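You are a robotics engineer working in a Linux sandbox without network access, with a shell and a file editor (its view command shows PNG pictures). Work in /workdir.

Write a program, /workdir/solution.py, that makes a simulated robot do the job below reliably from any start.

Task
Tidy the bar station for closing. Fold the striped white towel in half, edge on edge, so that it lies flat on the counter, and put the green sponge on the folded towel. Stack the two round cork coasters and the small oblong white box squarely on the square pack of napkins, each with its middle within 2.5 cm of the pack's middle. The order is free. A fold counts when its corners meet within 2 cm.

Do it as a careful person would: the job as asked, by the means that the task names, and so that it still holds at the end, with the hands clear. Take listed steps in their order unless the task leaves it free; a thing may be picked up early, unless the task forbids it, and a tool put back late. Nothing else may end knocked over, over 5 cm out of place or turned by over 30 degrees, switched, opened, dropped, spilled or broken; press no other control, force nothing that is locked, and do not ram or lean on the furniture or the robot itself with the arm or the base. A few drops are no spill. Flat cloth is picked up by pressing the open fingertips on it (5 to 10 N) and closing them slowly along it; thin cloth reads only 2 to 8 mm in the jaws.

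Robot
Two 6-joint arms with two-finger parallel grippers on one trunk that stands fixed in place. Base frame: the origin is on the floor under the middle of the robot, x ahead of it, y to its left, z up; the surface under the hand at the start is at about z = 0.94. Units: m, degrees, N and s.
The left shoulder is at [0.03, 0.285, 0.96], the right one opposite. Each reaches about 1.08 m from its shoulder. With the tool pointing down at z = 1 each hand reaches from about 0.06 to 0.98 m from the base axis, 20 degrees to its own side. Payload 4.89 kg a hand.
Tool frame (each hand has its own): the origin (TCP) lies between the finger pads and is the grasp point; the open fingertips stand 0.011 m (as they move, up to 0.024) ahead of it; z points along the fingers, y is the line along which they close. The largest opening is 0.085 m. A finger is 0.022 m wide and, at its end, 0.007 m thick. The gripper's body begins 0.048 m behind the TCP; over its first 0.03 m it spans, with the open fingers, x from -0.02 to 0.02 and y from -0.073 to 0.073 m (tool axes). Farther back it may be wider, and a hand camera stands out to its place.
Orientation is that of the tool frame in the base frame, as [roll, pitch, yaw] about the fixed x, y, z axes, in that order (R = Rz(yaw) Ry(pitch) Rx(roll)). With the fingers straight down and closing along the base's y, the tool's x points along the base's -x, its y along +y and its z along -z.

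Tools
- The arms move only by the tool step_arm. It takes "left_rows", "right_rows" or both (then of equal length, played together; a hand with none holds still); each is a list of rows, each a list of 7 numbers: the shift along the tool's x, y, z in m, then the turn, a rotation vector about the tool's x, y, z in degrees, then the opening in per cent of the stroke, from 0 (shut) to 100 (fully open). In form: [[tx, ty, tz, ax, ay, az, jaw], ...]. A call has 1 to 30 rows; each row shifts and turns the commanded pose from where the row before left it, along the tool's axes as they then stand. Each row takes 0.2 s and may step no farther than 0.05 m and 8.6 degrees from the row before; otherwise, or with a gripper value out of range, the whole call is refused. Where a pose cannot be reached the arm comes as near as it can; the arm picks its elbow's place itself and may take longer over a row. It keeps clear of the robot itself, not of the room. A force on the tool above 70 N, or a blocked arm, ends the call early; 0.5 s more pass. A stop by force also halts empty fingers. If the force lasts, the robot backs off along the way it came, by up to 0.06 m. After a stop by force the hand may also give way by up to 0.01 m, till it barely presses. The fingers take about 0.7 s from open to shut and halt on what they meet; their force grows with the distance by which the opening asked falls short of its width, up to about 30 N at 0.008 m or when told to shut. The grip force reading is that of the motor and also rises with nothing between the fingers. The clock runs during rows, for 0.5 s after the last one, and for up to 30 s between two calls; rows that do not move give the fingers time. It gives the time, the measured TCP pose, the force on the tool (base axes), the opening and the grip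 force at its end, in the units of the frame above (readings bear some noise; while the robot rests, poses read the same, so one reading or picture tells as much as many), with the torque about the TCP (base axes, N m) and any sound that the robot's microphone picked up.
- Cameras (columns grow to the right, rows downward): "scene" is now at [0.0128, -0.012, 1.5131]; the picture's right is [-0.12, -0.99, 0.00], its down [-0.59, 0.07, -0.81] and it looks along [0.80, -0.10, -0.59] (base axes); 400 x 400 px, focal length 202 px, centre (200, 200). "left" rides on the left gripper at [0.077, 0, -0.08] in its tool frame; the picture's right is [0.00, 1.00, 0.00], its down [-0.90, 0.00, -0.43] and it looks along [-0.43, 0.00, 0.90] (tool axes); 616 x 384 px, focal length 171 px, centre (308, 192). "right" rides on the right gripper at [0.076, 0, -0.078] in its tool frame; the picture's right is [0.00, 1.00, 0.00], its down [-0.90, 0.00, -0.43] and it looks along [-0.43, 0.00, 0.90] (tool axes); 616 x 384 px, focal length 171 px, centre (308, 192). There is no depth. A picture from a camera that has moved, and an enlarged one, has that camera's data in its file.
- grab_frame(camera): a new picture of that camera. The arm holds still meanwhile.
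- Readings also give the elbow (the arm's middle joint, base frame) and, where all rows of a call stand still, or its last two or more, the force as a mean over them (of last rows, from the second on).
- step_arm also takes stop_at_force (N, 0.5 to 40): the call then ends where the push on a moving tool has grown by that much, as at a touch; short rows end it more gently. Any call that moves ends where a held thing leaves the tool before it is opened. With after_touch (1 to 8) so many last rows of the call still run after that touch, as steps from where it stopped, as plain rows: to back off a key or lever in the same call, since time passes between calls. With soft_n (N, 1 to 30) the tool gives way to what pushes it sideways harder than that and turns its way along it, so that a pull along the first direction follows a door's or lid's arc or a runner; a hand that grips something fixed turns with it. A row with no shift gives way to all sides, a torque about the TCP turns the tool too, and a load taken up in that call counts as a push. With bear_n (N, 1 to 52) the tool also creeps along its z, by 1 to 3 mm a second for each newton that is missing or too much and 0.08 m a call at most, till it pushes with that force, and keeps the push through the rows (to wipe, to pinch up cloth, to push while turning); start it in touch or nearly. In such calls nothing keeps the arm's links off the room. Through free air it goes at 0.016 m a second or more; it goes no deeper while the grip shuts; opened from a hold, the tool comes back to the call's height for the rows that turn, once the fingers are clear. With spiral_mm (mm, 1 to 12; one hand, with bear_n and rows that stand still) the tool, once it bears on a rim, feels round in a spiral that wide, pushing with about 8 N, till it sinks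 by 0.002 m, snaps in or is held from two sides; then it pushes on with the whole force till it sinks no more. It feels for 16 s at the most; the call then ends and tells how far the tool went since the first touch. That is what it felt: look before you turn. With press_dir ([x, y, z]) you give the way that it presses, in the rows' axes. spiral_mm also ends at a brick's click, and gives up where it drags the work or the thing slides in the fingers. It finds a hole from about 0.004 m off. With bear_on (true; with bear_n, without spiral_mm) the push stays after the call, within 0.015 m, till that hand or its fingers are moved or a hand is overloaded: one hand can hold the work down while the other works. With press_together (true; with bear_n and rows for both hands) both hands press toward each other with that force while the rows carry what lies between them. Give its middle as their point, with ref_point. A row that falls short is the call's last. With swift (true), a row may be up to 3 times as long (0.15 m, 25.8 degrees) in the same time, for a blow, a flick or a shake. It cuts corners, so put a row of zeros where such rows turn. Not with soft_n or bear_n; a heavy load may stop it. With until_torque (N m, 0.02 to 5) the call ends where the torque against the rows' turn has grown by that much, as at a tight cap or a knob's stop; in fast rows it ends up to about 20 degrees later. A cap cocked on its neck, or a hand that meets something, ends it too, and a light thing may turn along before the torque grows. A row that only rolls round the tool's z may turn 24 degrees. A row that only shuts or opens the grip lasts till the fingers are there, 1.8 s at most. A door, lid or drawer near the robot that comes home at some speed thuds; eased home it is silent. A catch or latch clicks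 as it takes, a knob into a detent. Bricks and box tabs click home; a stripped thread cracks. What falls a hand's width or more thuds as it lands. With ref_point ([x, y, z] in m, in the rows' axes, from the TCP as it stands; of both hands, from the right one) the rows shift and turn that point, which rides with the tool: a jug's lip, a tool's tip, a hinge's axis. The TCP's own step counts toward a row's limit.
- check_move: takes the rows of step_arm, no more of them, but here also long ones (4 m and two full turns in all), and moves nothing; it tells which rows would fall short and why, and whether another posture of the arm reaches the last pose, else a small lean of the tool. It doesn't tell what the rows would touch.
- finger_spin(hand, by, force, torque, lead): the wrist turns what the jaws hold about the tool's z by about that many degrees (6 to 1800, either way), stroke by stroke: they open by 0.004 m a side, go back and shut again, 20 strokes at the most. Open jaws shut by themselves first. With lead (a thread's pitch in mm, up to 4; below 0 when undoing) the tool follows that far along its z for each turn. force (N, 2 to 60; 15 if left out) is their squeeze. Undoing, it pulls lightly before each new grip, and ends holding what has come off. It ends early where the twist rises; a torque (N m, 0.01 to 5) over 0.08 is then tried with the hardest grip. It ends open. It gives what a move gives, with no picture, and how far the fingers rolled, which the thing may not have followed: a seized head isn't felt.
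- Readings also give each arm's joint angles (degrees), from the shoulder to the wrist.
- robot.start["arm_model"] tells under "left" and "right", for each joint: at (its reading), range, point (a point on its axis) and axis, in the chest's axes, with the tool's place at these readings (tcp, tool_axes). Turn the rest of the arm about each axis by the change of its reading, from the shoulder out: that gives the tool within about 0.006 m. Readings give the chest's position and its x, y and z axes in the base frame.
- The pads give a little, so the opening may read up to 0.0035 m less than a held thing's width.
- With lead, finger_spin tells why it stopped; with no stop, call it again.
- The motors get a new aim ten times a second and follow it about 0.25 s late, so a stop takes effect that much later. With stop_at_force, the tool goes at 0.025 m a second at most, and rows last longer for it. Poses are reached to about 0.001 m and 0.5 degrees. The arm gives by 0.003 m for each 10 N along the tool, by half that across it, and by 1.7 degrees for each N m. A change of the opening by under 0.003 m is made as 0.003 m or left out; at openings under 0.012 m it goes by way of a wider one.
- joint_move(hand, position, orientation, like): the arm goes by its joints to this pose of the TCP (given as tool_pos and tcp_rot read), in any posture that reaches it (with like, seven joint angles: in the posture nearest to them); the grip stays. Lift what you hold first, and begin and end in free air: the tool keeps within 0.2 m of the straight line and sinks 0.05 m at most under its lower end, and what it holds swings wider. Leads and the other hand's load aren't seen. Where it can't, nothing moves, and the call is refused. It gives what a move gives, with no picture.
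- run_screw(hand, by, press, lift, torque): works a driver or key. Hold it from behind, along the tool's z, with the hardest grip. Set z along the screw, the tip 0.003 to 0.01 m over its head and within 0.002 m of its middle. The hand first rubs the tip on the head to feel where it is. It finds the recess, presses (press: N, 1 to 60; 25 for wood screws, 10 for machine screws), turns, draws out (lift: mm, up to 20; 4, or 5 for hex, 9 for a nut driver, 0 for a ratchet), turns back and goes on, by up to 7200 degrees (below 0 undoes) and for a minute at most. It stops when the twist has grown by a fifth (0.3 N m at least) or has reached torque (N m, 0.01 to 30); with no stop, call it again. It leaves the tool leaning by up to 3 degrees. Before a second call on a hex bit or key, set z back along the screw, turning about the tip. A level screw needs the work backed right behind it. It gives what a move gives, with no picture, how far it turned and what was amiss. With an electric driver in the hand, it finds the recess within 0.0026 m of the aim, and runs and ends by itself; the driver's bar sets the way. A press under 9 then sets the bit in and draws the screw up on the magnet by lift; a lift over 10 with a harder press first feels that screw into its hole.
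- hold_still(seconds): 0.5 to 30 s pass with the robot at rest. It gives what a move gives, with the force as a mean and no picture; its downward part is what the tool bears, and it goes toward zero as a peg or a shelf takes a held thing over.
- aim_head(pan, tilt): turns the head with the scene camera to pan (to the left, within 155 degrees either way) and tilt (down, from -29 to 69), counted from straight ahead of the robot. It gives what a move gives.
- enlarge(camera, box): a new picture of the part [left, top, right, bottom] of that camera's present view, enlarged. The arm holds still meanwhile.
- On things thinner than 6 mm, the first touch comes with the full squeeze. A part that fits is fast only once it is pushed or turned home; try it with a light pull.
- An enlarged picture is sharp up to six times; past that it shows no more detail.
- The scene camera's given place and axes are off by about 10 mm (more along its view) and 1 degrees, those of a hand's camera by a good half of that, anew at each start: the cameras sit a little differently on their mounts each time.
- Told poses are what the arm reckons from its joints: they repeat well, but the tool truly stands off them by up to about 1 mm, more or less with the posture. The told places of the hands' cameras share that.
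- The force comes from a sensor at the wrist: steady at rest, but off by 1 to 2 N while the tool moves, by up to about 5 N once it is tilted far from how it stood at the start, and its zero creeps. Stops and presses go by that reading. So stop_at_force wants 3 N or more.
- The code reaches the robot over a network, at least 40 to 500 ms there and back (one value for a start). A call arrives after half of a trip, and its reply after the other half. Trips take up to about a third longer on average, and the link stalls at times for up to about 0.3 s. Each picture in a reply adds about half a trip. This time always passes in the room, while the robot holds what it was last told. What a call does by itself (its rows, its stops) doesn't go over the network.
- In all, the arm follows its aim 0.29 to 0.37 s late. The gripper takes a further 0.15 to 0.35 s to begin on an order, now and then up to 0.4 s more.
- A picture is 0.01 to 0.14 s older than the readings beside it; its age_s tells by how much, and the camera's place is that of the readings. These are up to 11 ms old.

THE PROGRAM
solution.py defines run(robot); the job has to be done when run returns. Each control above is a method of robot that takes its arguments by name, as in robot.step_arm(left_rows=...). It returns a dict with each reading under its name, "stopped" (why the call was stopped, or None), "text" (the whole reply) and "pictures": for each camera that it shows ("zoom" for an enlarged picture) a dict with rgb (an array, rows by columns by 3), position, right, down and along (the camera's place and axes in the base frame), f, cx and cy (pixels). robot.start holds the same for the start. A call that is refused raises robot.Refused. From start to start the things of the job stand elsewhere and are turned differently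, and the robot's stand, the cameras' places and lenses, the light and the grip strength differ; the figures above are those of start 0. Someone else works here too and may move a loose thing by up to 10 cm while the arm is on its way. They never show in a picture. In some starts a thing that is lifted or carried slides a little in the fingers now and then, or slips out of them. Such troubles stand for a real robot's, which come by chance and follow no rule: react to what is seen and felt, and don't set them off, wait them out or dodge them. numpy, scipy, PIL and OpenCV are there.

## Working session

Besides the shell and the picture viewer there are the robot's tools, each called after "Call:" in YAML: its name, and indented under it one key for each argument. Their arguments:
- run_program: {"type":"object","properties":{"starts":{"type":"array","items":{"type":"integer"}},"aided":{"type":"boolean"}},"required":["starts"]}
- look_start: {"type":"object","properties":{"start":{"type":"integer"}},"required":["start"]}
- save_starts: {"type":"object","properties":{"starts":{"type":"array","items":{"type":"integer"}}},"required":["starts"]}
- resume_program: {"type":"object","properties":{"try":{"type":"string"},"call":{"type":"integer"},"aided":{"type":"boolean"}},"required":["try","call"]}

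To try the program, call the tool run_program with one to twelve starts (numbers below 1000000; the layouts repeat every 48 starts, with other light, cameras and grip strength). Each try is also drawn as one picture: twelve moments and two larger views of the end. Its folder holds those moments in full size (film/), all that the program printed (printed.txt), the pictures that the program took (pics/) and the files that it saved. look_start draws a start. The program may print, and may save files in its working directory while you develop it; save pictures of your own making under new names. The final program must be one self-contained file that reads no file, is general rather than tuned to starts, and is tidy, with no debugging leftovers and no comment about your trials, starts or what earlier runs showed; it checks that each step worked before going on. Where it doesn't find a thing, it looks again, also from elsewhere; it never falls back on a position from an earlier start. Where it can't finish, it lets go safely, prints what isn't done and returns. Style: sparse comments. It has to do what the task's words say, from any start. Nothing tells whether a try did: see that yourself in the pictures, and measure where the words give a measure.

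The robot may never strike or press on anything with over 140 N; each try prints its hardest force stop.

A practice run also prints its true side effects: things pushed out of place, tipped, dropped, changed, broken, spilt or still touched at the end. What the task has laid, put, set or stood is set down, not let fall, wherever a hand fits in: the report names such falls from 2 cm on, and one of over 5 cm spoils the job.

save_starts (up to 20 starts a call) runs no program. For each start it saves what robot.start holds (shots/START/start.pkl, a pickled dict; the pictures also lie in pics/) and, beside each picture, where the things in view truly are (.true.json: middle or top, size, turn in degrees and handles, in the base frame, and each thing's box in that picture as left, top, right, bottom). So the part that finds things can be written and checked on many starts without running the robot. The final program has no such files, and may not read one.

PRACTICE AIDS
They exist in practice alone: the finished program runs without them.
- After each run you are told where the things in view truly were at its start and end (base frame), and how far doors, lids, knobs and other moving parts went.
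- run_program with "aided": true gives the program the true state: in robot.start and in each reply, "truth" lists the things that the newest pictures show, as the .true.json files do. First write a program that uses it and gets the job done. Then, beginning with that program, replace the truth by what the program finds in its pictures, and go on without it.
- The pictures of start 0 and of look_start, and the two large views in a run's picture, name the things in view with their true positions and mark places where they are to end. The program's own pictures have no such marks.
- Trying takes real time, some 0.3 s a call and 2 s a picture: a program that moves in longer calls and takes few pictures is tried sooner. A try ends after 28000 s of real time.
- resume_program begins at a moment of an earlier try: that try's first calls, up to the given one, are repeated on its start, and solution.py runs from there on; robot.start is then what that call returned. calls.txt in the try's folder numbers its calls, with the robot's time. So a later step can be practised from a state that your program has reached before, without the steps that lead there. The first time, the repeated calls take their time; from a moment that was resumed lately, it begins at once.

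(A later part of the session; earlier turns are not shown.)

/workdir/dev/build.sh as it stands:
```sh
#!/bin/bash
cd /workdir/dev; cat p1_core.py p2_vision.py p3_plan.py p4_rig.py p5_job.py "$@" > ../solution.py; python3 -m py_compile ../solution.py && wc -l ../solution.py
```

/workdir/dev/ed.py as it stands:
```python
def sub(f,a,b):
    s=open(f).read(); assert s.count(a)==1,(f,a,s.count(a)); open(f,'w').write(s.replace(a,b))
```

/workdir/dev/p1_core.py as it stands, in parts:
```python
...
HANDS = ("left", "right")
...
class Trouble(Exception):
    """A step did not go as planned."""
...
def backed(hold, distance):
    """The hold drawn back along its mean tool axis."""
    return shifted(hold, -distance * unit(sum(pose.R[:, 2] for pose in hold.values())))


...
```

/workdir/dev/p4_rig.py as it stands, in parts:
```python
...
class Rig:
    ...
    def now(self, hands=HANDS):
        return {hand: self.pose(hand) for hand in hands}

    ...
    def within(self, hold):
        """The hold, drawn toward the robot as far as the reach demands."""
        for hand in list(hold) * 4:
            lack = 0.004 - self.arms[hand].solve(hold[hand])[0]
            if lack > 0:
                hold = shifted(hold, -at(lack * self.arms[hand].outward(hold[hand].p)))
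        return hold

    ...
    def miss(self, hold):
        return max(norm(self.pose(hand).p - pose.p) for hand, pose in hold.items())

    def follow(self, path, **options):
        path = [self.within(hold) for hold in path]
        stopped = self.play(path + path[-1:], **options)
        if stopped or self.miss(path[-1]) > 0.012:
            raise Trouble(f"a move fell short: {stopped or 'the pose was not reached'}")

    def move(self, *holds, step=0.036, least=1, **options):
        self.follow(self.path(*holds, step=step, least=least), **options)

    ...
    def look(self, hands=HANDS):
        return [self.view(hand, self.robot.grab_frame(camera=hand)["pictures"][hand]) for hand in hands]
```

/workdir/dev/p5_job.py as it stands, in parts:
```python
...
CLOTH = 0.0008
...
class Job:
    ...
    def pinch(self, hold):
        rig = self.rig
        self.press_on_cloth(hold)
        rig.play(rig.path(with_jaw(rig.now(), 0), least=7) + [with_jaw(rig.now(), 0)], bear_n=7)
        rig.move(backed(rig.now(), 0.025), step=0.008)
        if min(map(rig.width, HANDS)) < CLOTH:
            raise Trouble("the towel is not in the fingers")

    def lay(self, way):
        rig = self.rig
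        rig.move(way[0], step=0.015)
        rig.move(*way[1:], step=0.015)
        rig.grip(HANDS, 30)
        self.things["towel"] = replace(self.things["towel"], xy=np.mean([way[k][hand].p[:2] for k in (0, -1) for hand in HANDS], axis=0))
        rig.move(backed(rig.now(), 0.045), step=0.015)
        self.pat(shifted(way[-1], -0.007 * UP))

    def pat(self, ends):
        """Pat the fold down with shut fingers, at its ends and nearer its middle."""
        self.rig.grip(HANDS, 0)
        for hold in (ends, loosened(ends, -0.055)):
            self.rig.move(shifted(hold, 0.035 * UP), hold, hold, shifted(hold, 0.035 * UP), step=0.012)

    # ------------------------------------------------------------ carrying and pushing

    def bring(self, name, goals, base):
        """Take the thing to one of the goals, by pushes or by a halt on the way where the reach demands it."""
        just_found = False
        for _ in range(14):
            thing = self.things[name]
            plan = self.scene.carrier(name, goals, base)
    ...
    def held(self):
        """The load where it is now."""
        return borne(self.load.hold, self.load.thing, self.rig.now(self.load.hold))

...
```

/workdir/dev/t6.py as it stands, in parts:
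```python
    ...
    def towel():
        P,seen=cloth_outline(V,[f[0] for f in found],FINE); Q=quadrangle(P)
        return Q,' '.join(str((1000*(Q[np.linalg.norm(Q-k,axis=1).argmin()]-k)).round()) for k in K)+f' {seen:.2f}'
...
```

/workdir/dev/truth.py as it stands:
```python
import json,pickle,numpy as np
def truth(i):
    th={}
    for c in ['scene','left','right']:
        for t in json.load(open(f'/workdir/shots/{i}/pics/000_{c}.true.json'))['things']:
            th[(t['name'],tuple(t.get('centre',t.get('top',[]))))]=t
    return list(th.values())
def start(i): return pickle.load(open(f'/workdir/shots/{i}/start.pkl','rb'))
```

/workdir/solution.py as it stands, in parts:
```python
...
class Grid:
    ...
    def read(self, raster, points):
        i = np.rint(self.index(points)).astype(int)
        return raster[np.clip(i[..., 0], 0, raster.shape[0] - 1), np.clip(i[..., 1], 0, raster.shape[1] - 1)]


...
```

```bash
cd /workdir; for r in 015_start0 017_start10 023_start11 023_start9 024_start2; do echo == $r; grep -E "^  File|^    (self|rig|job)\." runs/$r/printed.txt | cut -c1-140 | tail -8; grep -n -B3 "STOP" runs/$r/log.txt 2>/dev/null | tail -5 | cut -c1-260; done
```

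```text
== 015_start0
  File "<frozen runpy>", line 88, in _run_code
  File "solution.py", line 1235, in run
    job.lay(hold, across)
  File "solution.py", line 1007, in lay
    rig.follow([rig.within(hold) for hold in rig.path(shifted(rig.now(), 0.03 * UP), way[0], step=0.015)])
  File "solution.py", line 1232, in f
  File "solution.py", line 811, in follow
== 017_start10
  File "<frozen runpy>", line 88, in _run_code
  File "solution.py", line 1252, in run
    job.lay(hold, across)
  File "solution.py", line 1007, in lay
    rig.follow([rig.within(hold) for hold in rig.path(shifted(rig.now(), 0.03 * UP), way[0], step=0.015)])
  File "solution.py", line 1249, in f
  File "solution.py", line 811, in follow
== 023_start11
  File "solution.py", line 1382, in run
    rig.travel(backed(hold, HOVER)); job.pinch(hold)
  File "solution.py", line 1101, in pinch
    rig.move(rig.within(backed(rig.now(), 0.025)), step=0.008)
  File "solution.py", line 873, in move
    self.follow(self.path(*holds, step=step, least=least), **options)
  File "solution.py", line 870, in follow
== 023_start9
  File "solution.py", line 1382, in run
    rig.travel(backed(hold, HOVER)); job.pinch(hold)
  File "solution.py", line 1101, in pinch
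    rig.move(rig.within(backed(rig.now(), 0.025)), step=0.008)
  File "solution.py", line 873, in move
    self.follow(self.path(*holds, step=step, least=least), **options)
  File "solution.py", line 870, in follow
== 024_start2
  File "solution.py", line 1380, in run
    rig.travel(backed(hold, HOVER)); job.pinch(hold)
  File "solution.py", line 1100, in pinch
    rig.move(rig.within(backed(rig.now(), 0.025)), step=0.008)
  File "solution.py", line 872, in move
    self.follow(self.path(*holds, step=step, least=least), **options)
  File "solution.py", line 869, in follow
```

```bash
cd /workdir; ls runs | tail -30; ls -la dev/p*.py solution.py
```

```text
028_start22
028_start26
028_start27
028_start28
028_start29
028_start44
029_start1
029_start11
029_start12
029_start13
029_start2
029_start3
029_start4
029_start5
029_start6
029_start7
029_start8
029_start9
030_start2
030_start3
030_start31
030_start32
030_start35
030_start38
030_start4
030_start40
030_start42
030_start47
030_start5
030_start6
-rw-r--r-- 1 agent agent  8416 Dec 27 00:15 dev/p1_core.py
-rw-r--r-- 1 agent agent 15449 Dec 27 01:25 dev/p2_vision.py
-rw-r--r-- 1 agent agent 18943 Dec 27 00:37 dev/p3_plan.py
-rw-r--r-- 1 agent agent  6386 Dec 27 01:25 dev/p4_rig.py
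-rw-r--r-- 1 agent agent 21884 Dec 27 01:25 dev/p5_job.py
-rw-r--r-- 1 agent agent 78114 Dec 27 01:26 solution.py
```

```bash
cd /workdir; for r in 023_start11 023_start9 024_start2; do echo == $r; ls runs/$r; head -5 runs/$r/printed.txt | cut -c1-250; tail -6 runs/$r/calls.txt | cut -c1-400; done
```

```text
== 023_start11
calls.txt
film
film.png
pics
printed.txt
solution.py
Traceback (most recent call last):
2 6.1 s step_arm
3 8.5 s step_arm
4 10.8 s step_arm
5 12.2 s step_arm
6 15.9 s step_arm
7 17.6 s step_arm
== 023_start9
calls.txt
film
film.png
pics
printed.txt
solution.py
Traceback (most recent call last):
2 6.2 s step_arm
3 8.4 s step_arm
4 10.6 s step_arm
5 12.1 s step_arm
6 16.7 s step_arm
7 18.0 s step_arm
== 024_start2
calls.txt
film
film.png
pics
printed.txt
solution.py
Traceback (most recent call last):
2 6.0 s step_arm
3 8.1 s step_arm
4 10.2 s step_arm
5 11.6 s step_arm
6 20.1 s step_arm
7 21.5 s step_arm
```

```bash
cd /workdir/dev; cp p5_job.py old/p5_job_0127.py; python3 - <<'E'
from ed import sub
sub('p5_job.py','''        rig.move(backed(rig.now(), 0.025), step=0.008)
        if min(map(rig.width, HANDS)) < CLOTH:
            raise Trouble("the towel is not in the fingers")

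    def lay(self, way):
        rig = self.rig
        rig.move(way[0], step=0.015)
        rig.move(*way[1:], step=0.015)
''','''        rig.move(backed(rig.now(), 0.025), step=0.008)
        self.check_pinch()

    def check_pinch(self):
        if min(map(self.rig.width, HANDS)) < CLOTH:
            raise Trouble("the towel is not in the fingers")

    def draw(self, *holds):
        """Move the hanging towel. A spare pleat that drops out stops the robot, though the towel is still held."""
        rig = self.rig
        path = [rig.within(hold) for hold in rig.path(*holds, step=0.015)]
        for _ in range(3):
            with suppress(Trouble):
                return rig.follow(path)
            self.check_pinch()
            if "left the tool" not in (rig.state["stopped"] or ""):
                break
            path = path[np.argmin([rig.miss(hold) for hold in path]):]
        raise Trouble("the towel could not be laid down")

    def lay(self, way):
        rig = self.rig
        self.draw(way[0])
        self.check_pinch()
        self.draw(*way[1:])
''')
E
./build.sh dbg.py; grep -h -A4 "^lay$" ../runs/028_start*/log.txt | grep "#" | awk '{for(i=1;i<=NF;i++) if($i ~ /^w[0-9]/) printf "%s ", $i; print ""}' | head -60 | paste - - - - 
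```

```text
1537 ../solution.py
w2.9 w2.9 	w2.9 w2.9 	w25.5 w25.5 	w25.5 w25.5 
w2.9 w2.4 	w2.0 w2.4 	w25.3 w25.5 	w25.3 w25.5 
w7.6 w2.4 	w7.6 w2.4 	w25.6 w25.2 	w25.6 w25.2 
w2.4 w2.7 	w2.4 w2.7 	w25.2 w25.7 	w25.2 w25.7 
w2.3 w2.3 	w2.3 w2.3 	w25.7 w25.1 	w25.7 w25.1 
w2.3 w2.9 	w2.3 w2.9 	w25.5 w26.0 	w25.5 w26.0 
w2.3 w3.7 	w2.3 w3.7 	w25.3 w25.5 	w25.3 w25.5 
w2.3 w2.7 	w2.3 w2.7 	w25.4 w26.1 	w25.4 w26.1 
w3.2 w3.6 	w3.2 w3.6 	w25.2 w25.6 	w25.2 w25.6 
w2.1 w2.5 	w2.1 w2.5 	w25.3 w25.3 	w25.3 w25.3 
w2.0 w2.4 	w2.0 w2.4 	w25.2 w25.6 	w25.2 w25.6 
w2.4 w1.9 	w2.4 w1.9 	w25.6 w25.2 	w25.6 w25.2 
```

```bash
cd /workdir/dev; ./build.sh; python3 - <<'E'
import ast,re,collections
src=open('/workdir/solution.py').read(); t=ast.parse(src)
names=collections.Counter(re.findall(r'[A-Za-z_]\w*',src))
for n in ast.walk(t):
    if isinstance(n,(ast.FunctionDef,ast.ClassDef)) and names[n.name]<2: print('unused def',n.name)
    if isinstance(n,ast.Assign):
        for x in ast.walk(n):
            if isinstance(x,ast.Name) and isinstance(x.ctx,ast.Store) and names[x.id]<2: print('unused name',x.id)
    if isinstance(n,ast.FunctionDef):
        loads={x.id for x in ast.walk(n) if isinstance(x,ast.Name) and isinstance(x.ctx,ast.Load)}
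        for a in n.args.args:
            if a.arg not in loads and a.arg!='self': print('unused arg',n.name,a.arg)
        for x in ast.walk(n):
            if isinstance(x,ast.Name) and isinstance(x.ctx,ast.Store) and x.id not in loads and x.id!='_': print('unused local',n.name,x.id)
print(max(map(len,src.split('\n'))), sum(len(l)>140 for l in src.split('\n')))
E
grep -n "#" ../solution.py; grep -n "open(\|import " ../solution.py
```

```text
1464 ../solution.py
unused def run
unused def __post_init__
137 0
25:# ---------------------------------------------------------------- geometry
230:# ---------------------------------------------------------------- vision
521:# ---------------------------------------------------------------- planning
526:# The hanging towel's way down, as (draw toward the robot, height of the fingertips).
630:            # Clutter may be tall, so the arm keeps over the part of the counter that the job takes up.
849:# ---------------------------------------------------------------- motion
982:# ---------------------------------------------------------------- the job
985:# Stations of the left hand as (place, yaw, forward lean); the right hand mirrors them.
1011:    # ------------------------------------------------------------ looking
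1122:    # ------------------------------------------------------------ the towel
1217:    # ------------------------------------------------------------ carrying and pushing
1367:    # ------------------------------------------------------------ the sponge and the stack
1404:    # ------------------------------------------------------------ checks and recovery
2:import heapq
3:import itertools
4:from contextlib import suppress
5:from dataclasses import dataclass, replace
7:import cv2
8:import numpy as np
9:from scipy import ndimage, optimize
10:from scipy.spatial.transform import Rotation
```

```bash
cd /workdir; ls runs | sed 's/.*start//' | sort -n | uniq | tr '\n' ' '; cp solution.py dev/old/final_a.py
```

```text
0 1 2 3 4 5 6 7 8 9 10 11 12 13 14 15 16 17 18 19 20 21 22 23 24 25 26 27 28 29 30 31 32 33 34 35 36 37 38 39 40 41 42 43 44 45 46 47 
```

Call:
run_program:
  starts: [48,58,71,72,73,82,87,92,93,55,81,64]

```text
start 48: the program ran to its end; ended at 956 s after 650 calls; force stops 0; side effects: none; picture: runs/031_start48/film.png
truly, at the start (base frame, m): bar towel middle [0.956, -0.131, 0.941], its own corners [[0.81, 0.027, 0.941], [0.808, -0.275, 0.941], [1.092, -0.283, 0.941], [1.094, 0.018, 0.943]], 100% lying open; mixing counter top [0.74, 0.7, 0.94], turned -90.0 degrees; coaster middle [1.065, 0.153, 0.943], turned 76.0 degrees; napkin pack middle [0.558, 0.174, 0.96], turned -180.0 degrees; coaster middle [1.055, 0.328, 0.943], turned -45.0 degrees; cocktail pick box middle [0.57, 0.008, 0.955], turned -90.0 degrees; sponge middle [0.449, -0.214, 0.956]
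truly, at the end (base frame, m): bar towel middle [0.787, -0.087, 0.942], its own corners [[0.866, 0.066, 0.941], [0.852, -0.236, 0.941], [0.851, -0.238, 0.943], [0.857, 0.064, 0.945]], 53% lying open; mixing counter top [0.74, 0.7, 0.94], turned -90.0 degrees; coaster middle [0.557, 0.175, 0.983], turned 87.0 degrees; napkin pack middle [0.558, 0.174, 0.96], turned -180.0 degrees; coaster middle [1.055, 0.328, 0.943], turned -45.0 degrees; cocktail pick box middle [0.57, 0.008, 0.955], turned -90.0 degrees; sponge middle [0.791, -0.087, 0.958]; small shaker tin middle [0.725, 0.625, 1.183], turned -90.0 degrees
truly, parts that move: rinser plate slides from 0 (shut) to 6 (open) mm: -0 at the start, -0 to -0 on the way, -0 at the end
Trouble: the second coaster is not in the fingers
Trouble: the pack is not to be found
Trouble: the pack is not to be found
Trouble: the pack is not to be found
Trouble: the pack is not to be found
Trouble: the pack is not to be found
Trouble: the pack is not to be found
Trouble: the pack is not to be found
Trouble: the pack is not to be found
Trouble: the pack is not to be found
Trouble: the pack is not to be found
Trouble: the pack is not to be found
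Trouble: the pack is not to be found
Trouble: the pack is not to be found
Trouble: the pack is not to be found
Trouble: the pack is not to be found
Not done: the first coaster is not on the pack of napkins
Not done: the second coaster is not on the pack of napkins
Not done: the box is not on the pack of napkins

start 58: the program ran to its end; ended at 362 s after 180 calls; force stops 0; side effects: none; picture: runs/031_start58/film.png
truly, at the start (base frame, m): bar towel middle [0.956, -0.131, 0.941], its own corners [[0.81, 0.026, 0.941], [0.808, -0.275, 0.941], [1.092, -0.283, 0.941], [1.094, 0.018, 0.943]], 100% lying open; mixing counter top [0.74, 0.7, 0.94], turned -90.0 degrees; coaster middle [0.843, 0.165, 0.943], turned -18.0 degrees; napkin pack middle [0.688, -0.043, 0.96], turned 73.0 degrees; coaster middle [1.015, 0.386, 0.943], turned -85.0 degrees; cocktail pick box middle [0.422, 0.024, 0.955], turned -90.0 degrees; sponge middle [0.672, -0.265, 0.956]; rinser plate middle [0.805, 0.388, 0.963], slid to -0.0 (shut 0.0, open 0.006); small shaker tin middle [0.725, 0.625, 1.183], turned -90.0 degrees; shaker tin middle [0.725, 0.625, 1.05], turned -90.0 degrees
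truly, at the end (base frame, m): bar towel middle [0.854, 0.01, 0.942], its own corners [[0.923, 0.166, 0.941], [0.919, -0.136, 0.941], [0.922, -0.143, 0.943], [0.927, 0.159, 0.943]], 53% lying open; coaster middle [0.689, -0.041, 0.983], turned -16.0 degrees; napkin pack middle [0.688, -0.043, 0.96], turned 74.0 degrees; coaster middle [0.687, -0.044, 0.989], turned -91.0 degrees; cocktail pick box middle [0.687, -0.043, 1.007], turned -107.0 degrees; sponge middle [0.86, 0.007, 0.958]; small shaker tin middle [0.725, 0.625, 1.183], turned -90.0 degrees
truly, parts that move: rinser plate slides from 0 (shut) to 6 (open) mm: -0 at the start, -0 to -0 on the way, -0 at the end

start 71: the program ran to its end; ended at 386 s after 190 calls; force stops 0; side effects: none; picture: runs/031_start71/film.png
truly, at the start (base frame, m): bar towel middle [0.716, -0.017, 0.941], its own corners [[0.931, -0.026, 0.941], [0.719, 0.189, 0.941], [0.513, -0.006, 0.941], [0.724, -0.221, 0.943]], 100% lying open; coaster middle [0.833, -0.252, 0.943], turned 111.0 degrees; napkin pack middle [0.919, -0.116, 0.96], turned -30.0 degrees; coaster middle [1.033, -0.383, 0.943], turned -3.0 degrees; cocktail pick box middle [0.985, 0.199, 0.955], turned 135.0 degrees; sponge middle [1.03, 0.385, 0.956]
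truly, at the end (base frame, m): bar towel middle [0.688, -0.047, 0.942], its own corners [[0.846, -0.113, 0.943], [0.64, 0.107, 0.943], [0.637, 0.109, 0.941], [0.838, -0.116, 0.941]], 52% lying open; coaster middle [0.92, -0.119, 0.983], turned 111.0 degrees; napkin pack middle [0.919, -0.116, 0.96], turned -30.0 degrees; coaster middle [0.921, -0.119, 0.989], turned 8.0 degrees; cocktail pick box middle [0.918, -0.119, 1.007], turned 60.0 degrees; sponge middle [0.685, -0.046, 0.958]
truly, parts that move: rinser plate slides from 0 (shut) to 6 (open) mm: -0 at the start, -0 to -0 on the way, -0 at the end

start 72: the program ran to its end; ended at 346 s after 181 calls; force stops 0; side effects: none; picture: runs/031_start72/film.png
truly, at the start (base frame, m): bar towel middle [0.956, -0.131, 0.941], its own corners [[0.81, 0.027, 0.941], [0.808, -0.275, 0.941], [1.092, -0.283, 0.941], [1.094, 0.018, 0.943]], 100% lying open; mixing counter top [0.74, 0.7, 0.94], turned -90.0 degrees; coaster middle [1.018, 0.148, 0.943], turned -144.0 degrees; napkin pack middle [0.73, 0.235, 0.96], turned -23.0 degrees; coaster middle [1.014, 0.371, 0.943], turned 100.0 degrees; cocktail pick box middle [0.435, 0.051, 0.955], turned -90.0 degrees; sponge middle [0.689, -0.13, 0.956]; rinser plate middle [0.805, 0.388, 0.963], slid to -0.0 (shut 0.0, open 0.006)
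truly, at the end (base frame, m): bar towel middle [0.78, -0.085, 0.942], its own corners [[0.852, 0.069, 0.941], [0.841, -0.233, 0.941], [0.848, -0.236, 0.943], [0.854, 0.066, 0.944]], 53% lying open; mixing counter top [0.74, 0.7, 0.94], turned -90.0 degrees; coaster middle [0.73, 0.233, 0.983], turned -125.0 degrees; napkin pack middle [0.73, 0.235, 0.96], turned -23.0 degrees; coaster middle [0.73, 0.233, 0.989], turned 132.0 degrees; cocktail pick box middle [0.73, 0.235, 1.007], turned -113.0 degrees; sponge middle [0.786, -0.085, 0.958]; small shaker tin middle [0.725, 0.625, 1.183], turned -90.0 degrees
truly, parts that move: rinser plate slides from 0 (shut) to 6 (open) mm: -0 at the start, -0 to -0 on the way, -0 at the end

start 73: the program ran to its end; ended at 408 s after 167 calls; force stops 0; side effects: none; picture: runs/031_start73/film.png
truly, at the start (base frame, m): bar towel middle [0.956, -0.131, 0.941], its own corners [[0.81, 0.027, 0.941], [0.808, -0.275, 0.941], [1.092, -0.283, 0.941], [1.094, 0.018, 0.943]], 100% lying open; mixing counter top [0.74, 0.7, 0.94], turned -90.0 degrees; coaster middle [1.063, 0.113, 0.943], turned 19.0 degrees; napkin pack middle [0.822, 0.092, 0.96], turned 65.0 degrees; coaster middle [0.969, 0.262, 0.943], turned 137.0 degrees; cocktail pick box middle [0.421, 0.054, 0.955], turned -90.0 degrees; sponge middle [0.693, 0.049, 0.956]; small shaker tin middle [0.725, 0.625, 1.183], turned -90.0 degrees; rinser plate middle [0.805, 0.388, 0.963], slid to -0.0 (shut 0.0, open 0.006)
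truly, at the end (base frame, m): bar towel middle [0.766, -0.124, 0.942], its own corners [[0.846, 0.028, 0.941], [0.832, -0.274, 0.941], [0.831, -0.274, 0.943], [0.833, 0.027, 0.945]], 52% lying open; coaster middle [0.821, 0.091, 0.989], turned 19.0 degrees; napkin pack middle [0.822, 0.092, 0.96], turned 65.0 degrees; coaster middle [0.822, 0.086, 0.983], turned 120.0 degrees; cocktail pick box middle [0.823, 0.087, 1.007], turned -116.0 degrees; sponge middle [0.768, -0.123, 0.958]; small shaker tin middle [0.725, 0.625, 1.183], turned -90.0 degrees
truly, parts that move: rinser plate slides from 0 (shut) to 6 (open) mm: -0 at the start, -0 to -0 on the way, -0 at the end

start 82: the program ran to its end; ended at 314 s after 164 calls; force stops 0; side effects: none; picture: runs/031_start82/film.png
truly, at the start (base frame, m): bar towel middle [0.956, -0.131, 0.941], its own corners [[0.81, 0.026, 0.941], [0.808, -0.275, 0.941], [1.092, -0.283, 0.941], [1.094, 0.018, 0.943]], 100% lying open; mixing counter top [0.74, 0.7, 0.94], turned -90.0 degrees; coaster middle [1.029, 0.089, 0.943], turned 173.0 degrees; napkin pack middle [0.593, 0.239, 0.96], turned -150.0 degrees; coaster middle [0.95, 0.271, 0.943], turned -71.0 degrees; cocktail pick box middle [0.423, 0.095, 0.955], turned -90.0 degrees; sponge middle [0.58, -0.221, 0.956]; rinser plate middle [0.805, 0.388, 0.963], slid to -0.0 (shut 0.0, open 0.006); small shaker tin middle [0.725, 0.625, 1.183], turned -90.0 degrees
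truly, at the end (base frame, m): bar towel middle [0.77, -0.116, 0.942], its own corners [[0.841, 0.038, 0.941], [0.832, -0.264, 0.941], [0.837, -0.268, 0.943], [0.844, 0.033, 0.944]], 53% lying open; coaster middle [0.594, 0.24, 0.989], turned -180.0 degrees; napkin pack middle [0.594, 0.239, 0.96], turned -150.0 degrees; coaster middle [0.592, 0.239, 0.983], turned -83.0 degrees; cocktail pick box middle [0.595, 0.239, 1.007], turned -60.0 degrees; sponge middle [0.775, -0.12, 0.958]; small shaker tin middle [0.725, 0.625, 1.183], turned -90.0 degrees
truly, parts that move: rinser plate slides from 0 (shut) to 6 (open) mm: -0 at the start, -0 to -0 on the way, -0 at the end
Trouble: the second coaster is not in the fingers

start 87: the program ran to its end; ended at 310 s after 155 calls; force stops 0; side effects: none; picture: runs/031_start87/film.png
truly, at the start (base frame, m): bar towel middle [0.956, -0.131, 0.941], its own corners [[0.81, 0.026, 0.941], [0.808, -0.275, 0.941], [1.092, -0.283, 0.941], [1.094, 0.018, 0.943]], 100% lying open; mixing counter top [0.74, 0.7, 0.94], turned -90.0 degrees; coaster middle [0.901, 0.165, 0.943], turned 3.0 degrees; napkin pack middle [0.718, 0.151, 0.96], turned -111.0 degrees; coaster middle [1.06, 0.327, 0.943], turned 112.0 degrees; cocktail pick box middle [0.424, 0.021, 0.955], turned -90.0 degrees; sponge middle [0.56, 0.006, 0.956]; rinser plate middle [0.805, 0.388, 0.963], slid to -0.0 (shut 0.0, open 0.006)
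truly, at the end (base frame, m): bar towel middle [0.798, -0.068, 0.942], its own corners [[0.877, 0.084, 0.941], [0.863, -0.218, 0.941], [0.863, -0.218, 0.943], [0.865, 0.083, 0.945]], 52% lying open; coaster middle [0.717, 0.149, 0.983], turned 2.0 degrees; napkin pack middle [0.718, 0.15, 0.96], turned -111.0 degrees; coaster middle [0.716, 0.151, 0.989], turned 101.0 degrees; cocktail pick box middle [0.718, 0.151, 1.007], turned -111.0 degrees; sponge middle [0.802, -0.066, 0.958]; small shaker tin middle [0.725, 0.625, 1.183], turned -90.0 degrees
truly, parts that move: rinser plate slides from 0 (shut) to 6 (open) mm: -0 at the start, -0 to -0 on the way, -0 at the end

start 92: the program ran to its end; ended at 300 s after 157 calls; force stops 0; side effects: none; picture: runs/031_start92/film.png
truly, at the start (base frame, m): bar towel middle [0.956, -0.131, 0.941], its own corners [[0.81, 0.027, 0.941], [0.808, -0.275, 0.941], [1.092, -0.283, 0.941], [1.094, 0.018, 0.943]], 100% lying open; mixing counter top [0.74, 0.7, 0.94], turned -90.0 degrees; coaster middle [0.975, 0.198, 0.943], turned 74.0 degrees; napkin pack middle [0.597, 0.015, 0.96], turned 163.0 degrees; coaster middle [1.018, 0.36, 0.943], turned 104.0 degrees; cocktail pick box middle [0.446, 0.021, 0.955], turned -90.0 degrees; sponge middle [0.648, -0.21, 0.956]; rinser plate middle [0.805, 0.388, 0.963], slid to -0.0 (shut 0.0, open 0.006)
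truly, at the end (base frame, m): bar towel middle [0.787, -0.067, 0.942], its own corners [[0.855, 0.088, 0.941], [0.849, -0.214, 0.941], [0.859, -0.218, 0.942], [0.86, 0.084, 0.943]], 54% lying open; coaster middle [0.595, 0.013, 0.983], turned 74.0 degrees; napkin pack middle [0.597, 0.015, 0.96], turned 163.0 degrees; coaster middle [0.596, 0.012, 0.989], turned 96.0 degrees; cocktail pick box middle [0.596, 0.015, 1.007], turned -107.0 degrees; sponge middle [0.792, -0.069, 0.958]; small shaker tin middle [0.725, 0.625, 1.183], turned -90.0 degrees
truly, parts that move: rinser plate slides from 0 (shut) to 6 (open) mm: -0 at the start, -0 to -0 on the way, -0 at the end

start 93: the program ran to its end; ended at 277 s after 136 calls; force stops 0; side effects: none; picture: runs/031_start93/film.png
truly, at the start (base frame, m): bar towel middle [0.544, 0.231, 0.941], its own corners [[0.69, 0.073, 0.941], [0.692, 0.375, 0.941], [0.408, 0.383, 0.941], [0.406, 0.082, 0.943]], 100% lying open; coaster middle [0.543, 0.002, 0.943], turned 48.0 degrees; napkin pack middle [0.833, 0.12, 0.96], turned -108.0 degrees; coaster middle [0.462, -0.146, 0.943], turned -71.0 degrees; cocktail pick box middle [0.935, 0.22, 0.955], turned 90.0 degrees; sponge middle [1.015, 0.115, 0.956]
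truly, at the end (base frame, m): bar towel middle [0.505, 0.232, 0.942], its own corners [[0.573, 0.075, 0.942], [0.58, 0.377, 0.943], [0.577, 0.379, 0.941], [0.562, 0.077, 0.941]], 51% lying open; coaster middle [0.833, 0.121, 0.983], turned 68.0 degrees; napkin pack middle [0.833, 0.12, 0.96], turned -108.0 degrees; coaster middle [0.834, 0.118, 0.989], turned -71.0 degrees; cocktail pick box middle [0.833, 0.12, 1.007], turned 72.0 degrees; sponge middle [0.508, 0.237, 0.958]; ice block middle [0.64, -0.508, 1.01], turned 85.0 degrees; cutting board middle [0.579, -0.584, 0.96], turned 92.0 degrees; rinser plate middle [0.695, -0.288, 0.963], slid to -0.0 (shut 0.0, open 0.006); small shaker tin middle [0.775, -0.525, 1.183], turned 90.0 degrees
truly, parts that move: rinser plate slides from 0 (shut) to 6 (open) mm: -0 at the start, -0 to -0 on the way, -0 at the end

start 55: the program ran to its end; ended at 247 s after 118 calls; force stops 0; side effects: none; picture: runs/031_start55/film.png
truly, at the start (base frame, m): bar towel middle [0.544, 0.181, 0.941], its own corners [[0.69, 0.023, 0.941], [0.692, 0.325, 0.941], [0.408, 0.333, 0.941], [0.406, 0.032, 0.943]], 100% lying open; mixing counter top [0.76, -0.65, 0.94], turned 90.0 degrees; coaster middle [0.451, -0.095, 0.943], turned -73.0 degrees; napkin pack middle [0.605, -0.051, 0.96], turned 14.0 degrees; coaster middle [0.493, -0.275, 0.943], turned 129.0 degrees; cocktail pick box middle [0.921, -0.164, 0.955], turned 90.0 degrees; sponge middle [1.0, 0.097, 0.956]; rinser plate middle [0.695, -0.338, 0.963], slid to -0.0 (shut 0.0, open 0.006); ice block middle [0.64, -0.558, 1.01], turned 85.0 degrees
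truly, at the end (base frame, m): bar towel middle [0.505, 0.181, 0.942], its own corners [[0.571, 0.023, 0.943], [0.581, 0.325, 0.943], [0.577, 0.328, 0.941], [0.565, 0.027, 0.941]], 51% lying open; coaster middle [0.606, -0.053, 0.983], turned -73.0 degrees; napkin pack middle [0.605, -0.051, 0.96], turned 14.0 degrees; coaster middle [0.605, -0.052, 0.989], turned 129.0 degrees; cocktail pick box middle [0.607, -0.053, 1.007], turned 104.0 degrees; sponge middle [0.509, 0.187, 0.958]; ice block middle [0.64, -0.558, 1.01], turned 85.0 degrees; cutting board middle [0.579, -0.634, 0.96], turned 92.0 degrees; rinser plate middle [0.695, -0.338, 0.963], slid to -0.0 (shut 0.0, open 0.006)
truly, parts that move: rinser plate slides from 0 (shut) to 6 (open) mm: -0 at the start, -0 to -0 on the way, -0 at the end

start 81: the program ran to its end; ended at 259 s after 139 calls; force stops 0; side effects: none; picture: runs/031_start81/film.png
truly, at the start (base frame, m): bar towel middle [0.594, 0.181, 0.941], its own corners [[0.74, 0.023, 0.941], [0.742, 0.325, 0.941], [0.458, 0.333, 0.941], [0.456, 0.032, 0.943]], 100% lying open; coaster middle [0.724, -0.037, 0.943], turned 93.0 degrees; napkin pack middle [0.751, -0.168, 0.96], turned 177.0 degrees; coaster middle [0.562, -0.345, 0.943], turned -102.0 degrees; cocktail pick box middle [0.921, -0.104, 0.955], turned 90.0 degrees; sponge middle [1.081, 0.215, 0.956]; rinser plate middle [0.745, -0.338, 0.963], slid to -0.0 (shut 0.0, open 0.006); ice block middle [0.69, -0.558, 1.01], turned 85.0 degrees
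truly, at the end (base frame, m): bar towel middle [0.557, 0.178, 0.942], its own corners [[0.623, 0.02, 0.943], [0.627, 0.322, 0.943], [0.628, 0.329, 0.941], [0.627, 0.027, 0.941]], 54% lying open; coaster middle [0.811, -0.144, 0.983], turned 102.0 degrees; napkin pack middle [0.81, -0.142, 0.96], turned 178.0 degrees; coaster middle [0.812, -0.143, 0.989], turned -104.0 degrees; cocktail pick box middle [0.811, -0.143, 1.007], turned 88.0 degrees; sponge middle [0.561, 0.185, 0.958]; ice block middle [0.69, -0.558, 1.01], turned 85.0 degrees; cutting board middle [0.629, -0.634, 0.96], turned 92.0 degrees
truly, parts that move: rinser plate slides from 0 (shut) to 6 (open) mm: -0 at the start, -0 to -0 on the way, -0 at the end

start 64: the program ran to its end; ended at 258 s after 117 calls; force stops 0; side effects: none; picture: runs/031_start64/film.png
truly, at the start (base frame, m): bar towel middle [0.544, 0.131, 0.941], its own corners [[0.69, -0.027, 0.941], [0.692, 0.275, 0.941], [0.408, 0.283, 0.941], [0.406, -0.018, 0.943]], 100% lying open; coaster middle [0.507, -0.155, 0.943], turned -10.0 degrees; napkin pack middle [0.871, -0.219, 0.96], turned 28.0 degrees; coaster middle [0.469, -0.314, 0.943], turned 76.0 degrees; cocktail pick box middle [0.987, 0.124, 0.955], turned 90.0 degrees; sponge middle [0.999, -0.012, 0.956]; rinser plate middle [0.695, -0.388, 0.963], slid to -0.0 (shut 0.0, open 0.006); ice block middle [0.64, -0.608, 1.01], turned 85.0 degrees
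truly, at the end (base frame, m): bar towel middle [0.503, 0.133, 0.942], its own corners [[0.571, -0.025, 0.943], [0.58, 0.276, 0.943], [0.571, 0.282, 0.941], [0.564, -0.02, 0.941]], 51% lying open; coaster middle [0.871, -0.221, 0.983], turned -32.0 degrees; napkin pack middle [0.871, -0.219, 0.96], turned 28.0 degrees; coaster middle [0.87, -0.221, 0.989], turned 63.0 degrees; cocktail pick box middle [0.87, -0.223, 1.007], turned 29.0 degrees; sponge middle [0.506, 0.131, 0.958]; ice block middle [0.64, -0.608, 1.01], turned 85.0 degrees; rinser plate middle [0.695, -0.388, 0.963], slid to -0.0 (shut 0.0, open 0.006); cutting board middle [0.579, -0.684, 0.96], turned 92.0 degrees
truly, parts that move: rinser plate slides from 0 (shut) to 6 (open) mm: -0 at the start, -0 to -0 on the way, -0 at the end
```

View /workdir/runs/031_start48/film.png

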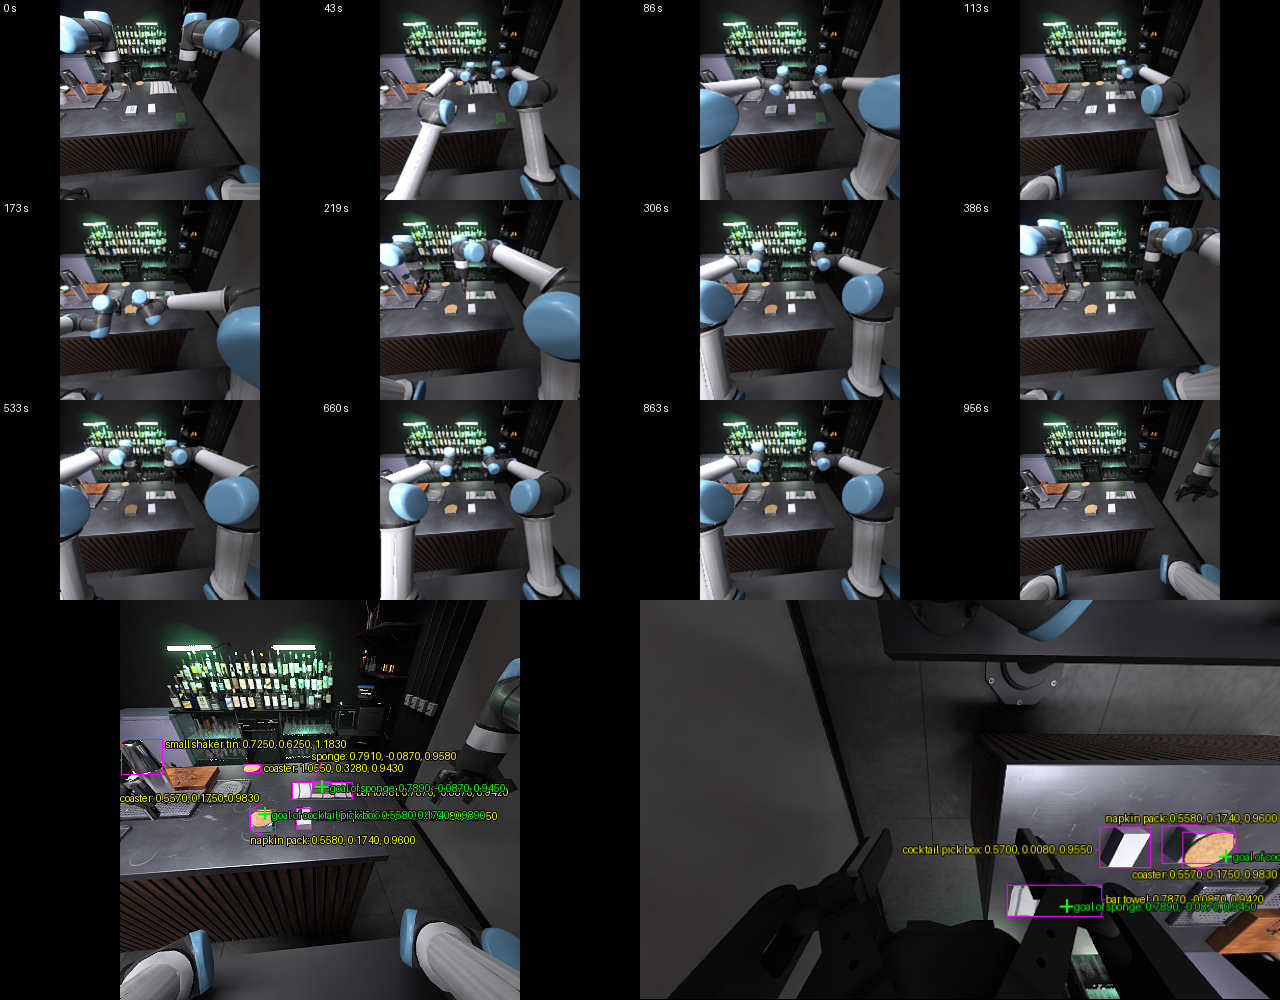

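```bash
cd /workdir; ls runs/031_start48 runs/031_start48/film; ls runs/031_start48/pics | head -400 | tr '\n' ' ' | cut -c1-1500; echo; sed -n 1,130p runs/031_start48/calls.txt | tr '\n' ';' | sed 's/step_arm/S/g; s/grab_frame/G/g'; echo; cat dev/lib.py
```

```text
runs/031_start48:
calls.txt
film
film.png
pics
printed.txt
solution.py

runs/031_start48/film:
00_0s.png
01_43s.png
02_86s.png
03_113s.png
04_173s.png
05_219s.png
06_306s.png
07_386s.png
08_533s.png
09_660s.png
10_863s.png
11_956s.png
000_left.json 000_left.png 000_right.json 000_right.png 000_scene.json 000_scene.png 002_left.json 002_left.png 003_right.json 003_right.png 006_left.json 006_left.png 007_right.json 007_right.png 009_left.json 009_left.png 010_right.json 010_right.png 013_left.json 013_left.png 014_right.json 014_right.png 016_left.json 016_left.png 017_right.json 017_right.png 020_left.json 020_left.png 021_right.json 021_right.png 031_left.json 031_left.png 032_right.json 032_right.png 034_left.json 034_left.png 036_right.json 036_right.png 056_left.json 056_left.png 057_right.json 057_right.png 060_right.json 060_right.png 071_right.json 071_right.png 073_left.json 073_left.png 074_right.json 074_right.png 077_left.json 077_left.png 084_left.json 084_left.png 087_left.json 087_left.png 088_right.json 088_right.png 101_left.json 101_left.png 102_right.json 102_right.png 105_left.json 105_left.png 106_right.json 106_right.png 108_left.json 108_left.png 109_right.json 109_right.png 111_left.json 111_left.png 112_right.json 112_right.png 115_left.json 115_left.png 116_right.json 116_right.png 118_left.json 118_left.png 119_right.json 119_right.png 121_left.json 121_left.png 122_right.json 122_right.png 125_left.json 125_left.png 126_right.json 126_right.png 128_left.json 128_left.png 129_right.json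 129_right.png 131_left.json 131_left.png 132_right.json 132_right.png 135_left.json 135_left.png 136_right.json 136_right.png 138_left.json 138_left.png 139_right.json 139_right.png 141_left.json 1

1 1.9 s S;2 2.1 s G;3 2.2 s G;4 6.0 s S;5 6.1 s G;6 6.2 s G;7 9.0 s S;8 9.1 s G;9 9.2 s G;10 12.4 s S;11 12.5 s G;12 12.7 s G;13 16.2 s S;14 16.3 s G;15 16.4 s G;16 36.5 s S;17 36.6 s G;18 36.7 s G;19 39.3 s S;20 41.3 s S;21 43.4 s S;22 44.7 s S;23 47.9 s S;24 49.6 s S;25 52.1 s S;26 52.2 s G;27 52.3 s G;28 54.6 s S;29 54.7 s G;30 54.8 s G;31 57.3 s S;32 59.4 s S;33 61.3 s S;34 62.7 s S;35 71.6 s S;36 73.3 s S;37 76.2 s S;38 80.3 s S;39 82.3 s S;40 84.0 s S;41 86.1 s S;42 88.8 s S;43 92.2 s S;44 94.7 s S;45 94.8 s G;46 94.9 s G;47 99.8 s S;48 99.9 s G;49 101.7 s S;50 105.0 s S;51 107.6 s S;52 113.3 s S;53 115.3 s S;54 117.6 s S;55 120.3 s S;56 120.3 s G;57 126.3 s S;58 126.4 s G;59 126.5 s G;60 133.3 s S;61 133.4 s G;62 135.2 s S;63 138.6 s S;64 143.3 s S;65 144.7 s S;66 147.4 s S;67 147.5 s G;68 153.5 s S;69 153.6 s G;70 153.7 s G;71 155.6 s S;72 158.9 s S;73 160.0 s S;74 161.3 s S;75 162.8 s S;76 164.5 s S;77 171.3 s S;78 173.0 s S;79 175.7 s S;80 178.4 s S;81 178.5 s G;82 178.6 s G;83 182.9 s S;84 183.0 s G;85 183.1 s G;86 186.9 s S;87 187.0 s G;88 187.1 s G;89 189.9 s S;90 190.0 s G;91 190.2 s G;92 193.3 s S;93 193.4 s G;94 193.6 s G;95 197.1 s S;96 197.2 s G;97 197.3 s G;98 203.3 s S;99 203.4 s G;100 203.5 s G;101 206.7 s S;102 207.0 s G;103 207.1 s G;104 210.9 s S;105 210.9 s G;106 211.1 s G;107 213.3 s S;108 213.3 s G;109 213.5 s G;110 218.7 s S;111 218.8 s G;112 218.9 s G;113 223.2 s S;114 223.3 s G;115 223.4 s G;116 227.2 s S;117 227.2 s G;118 227.4 s G;119 230.2 s S;120 230.2 s G;121 230.4 s G;122 233.6 s S;123 233.6 s G;124 233.8 s G;125 237.3 s S;126 237.4 s G;127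 237.5 s G;128 243.5 s S;129 243.6 s G;130 243.7 s G;
import pickle,glob,json,warnings,time
for f in ('p1_core','p2_vision','p3_plan','p4_rig','p5_job'): exec(compile(open(f'/workdir/dev/{f}.py').read(),f'/workdir/dev/{f}.py','exec'))
from truth import truth,start
np.set_printoptions(precision=4,suppress=True,linewidth=170)
TN={'coaster':'coaster','napkin pack':'pack','cocktail pick box':'box','sponge':'sponge'}
def pose_of(st,h): return Pose(np.array(st[h+'_tool_pos']),Rotation.from_euler('xyz',st[h+'_tcp_rot'],degrees=True).as_matrix())
def mkviews(s,L):
    S=start(s); arms={h:Arm(S,h) for h in HANDS}; errors={h:Camera() for h in HANDS}; V=[]
    for l in L:
        h=l['hand']; v=View(l['pic'],errors[h]); P=pose_of(l['state'],h)
        for part in gripper_parts(min(100,l['state'][h+'_grip_width']/STROKE*100)): v.hide_hull(P.place(part))
        v.hide_balls(*arms[OTHER[h]].spheres(pose_of(l['state'],OTHER[h])))
        V.append(v)
    for c in errors.values(): c.balance([v for v in V if v.camera is c])
    return V,errors
def true_things(T):
    out=[]
    for t in T:
        if t['name'] in TN:
            k=TN[t['name']]
            if k=='sponge':
                c=np.array(t['corners'])[:,:2]; e=max(c[1]-c[0],c[2]-c[1],key=norm); yaw=bearing(e)
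            else: yaw=t['yaw']+(90 if k=='box' else 0)
            out.append(Thing(k,np.array(t['centre'][:2]),yaw))
    return out
def true_towel(T): return np.array([t for t in T if t['name']=='bar towel'][0]['corners'])[:,:2]
SURV=(0,10,25,23,3,8,16,30,33,36,46,5)
def survey(s): return mkviews(s,pickle.load(open(f'/workdir/runs/010_start{s}/survey.pkl','rb')))
def calsurvey(s):
    V,cams=survey(s); T=true_things(truth(s))
    if s==23: T.append(Thing('sponge',np.array([1.03,0.385]),0))
    for c,e in zip(cams.values(),pickle.load(open(f'/workdir/dev/cal{s}.pkl','rb'))): c.error=e
    return V,T
class FakeRobot:
    def __init__(s,st): s.start=st
def runviews(run,ns=None):
    """views of a run, by call number"""
    d=glob.glob(f"/workdir/runs/{run}".rstrip("/")+("" if run.endswith("/") else "*"))[0]; P=pickle.load(open(d+'/pics.pkl','rb')); rig=Rig(FakeRobot(start(0))); out={}
    F=sorted((f for f in glob.glob(d+'/pics/*.png') if '/000_' not in f),key=lambda f:int(f.split('/')[-1].split('_')[0]))
    for l,f in zip(P,F):
        if ns and l['n'] not in ns: continue
        f=[f]
        rig.state=l['state']; out[l['n']]=rig.view(l['hand'],dict(l['pic'],rgb=cv2.imread(f[0])[...,::-1]))
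    return out
def showviews(V,cols=2,out='/workdir/m1.png',mask=True):
    ims=[]
    for v in V:
        im=v.rgb.copy()
        if mask: im[cv2.morphologyEx(v.clear,cv2.MORPH_GRADIENT,np.ones((2,2)))>0]=[255,0,0]
        ims.append(im)
    while len(ims)%cols: ims.append(ims[0]*0)
    cv2.imwrite(out,np.vstack([np.hstack(ims[k:k+cols]) for k in range(0,len(ims),cols)])[...,::-1].clip(0,255).astype('u1'))
def replay(run):
    """job after the recorded survey, and all views by call number"""
    d=glob.glob(f"/workdir/runs/{run}".rstrip("/")+("" if run.endswith("/") else "*"))[0]; P=pickle.load(open(d+'/pics.pkl','rb')); job=Job(FakeRobot(start(0))); rig=job.rig
    F=sorted((f for f in glob.glob(d+'/pics/*.png') if '/000_' not in f),key=lambda f:int(f.split('/')[-1].split('_')[0]))
    def mk(k):
        l=P[k]; rig.state=l['state']; return rig.view(l['hand'],dict(l['pic'],rgb=cv2.imread(F[k])[...,::-1]))
    pos=[0]
    def sweep(st):
        a=pos[0]; pos[0]+=2*len(st); return [mk(k) for k in range(a,pos[0])]
    job.sweep=sweep; job.survey()
    return job,{l['n']:mk(k) for k,l in enumerate(P)}
def flats(views,g,z,feature):
    ims=[]
    for v in views:
        rgb,ok=v.flat(g,z); ims.append(np.vstack([(rgb*ok[...,None])[::-1,::-1],np.dstack([feature(rgb)*200*ok]*3)[::-1,::-1]]))
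    cv2.imwrite('/workdir/m1.png',np.hstack(ims)[...,::-1].clip(0,255).astype('u1'))
```

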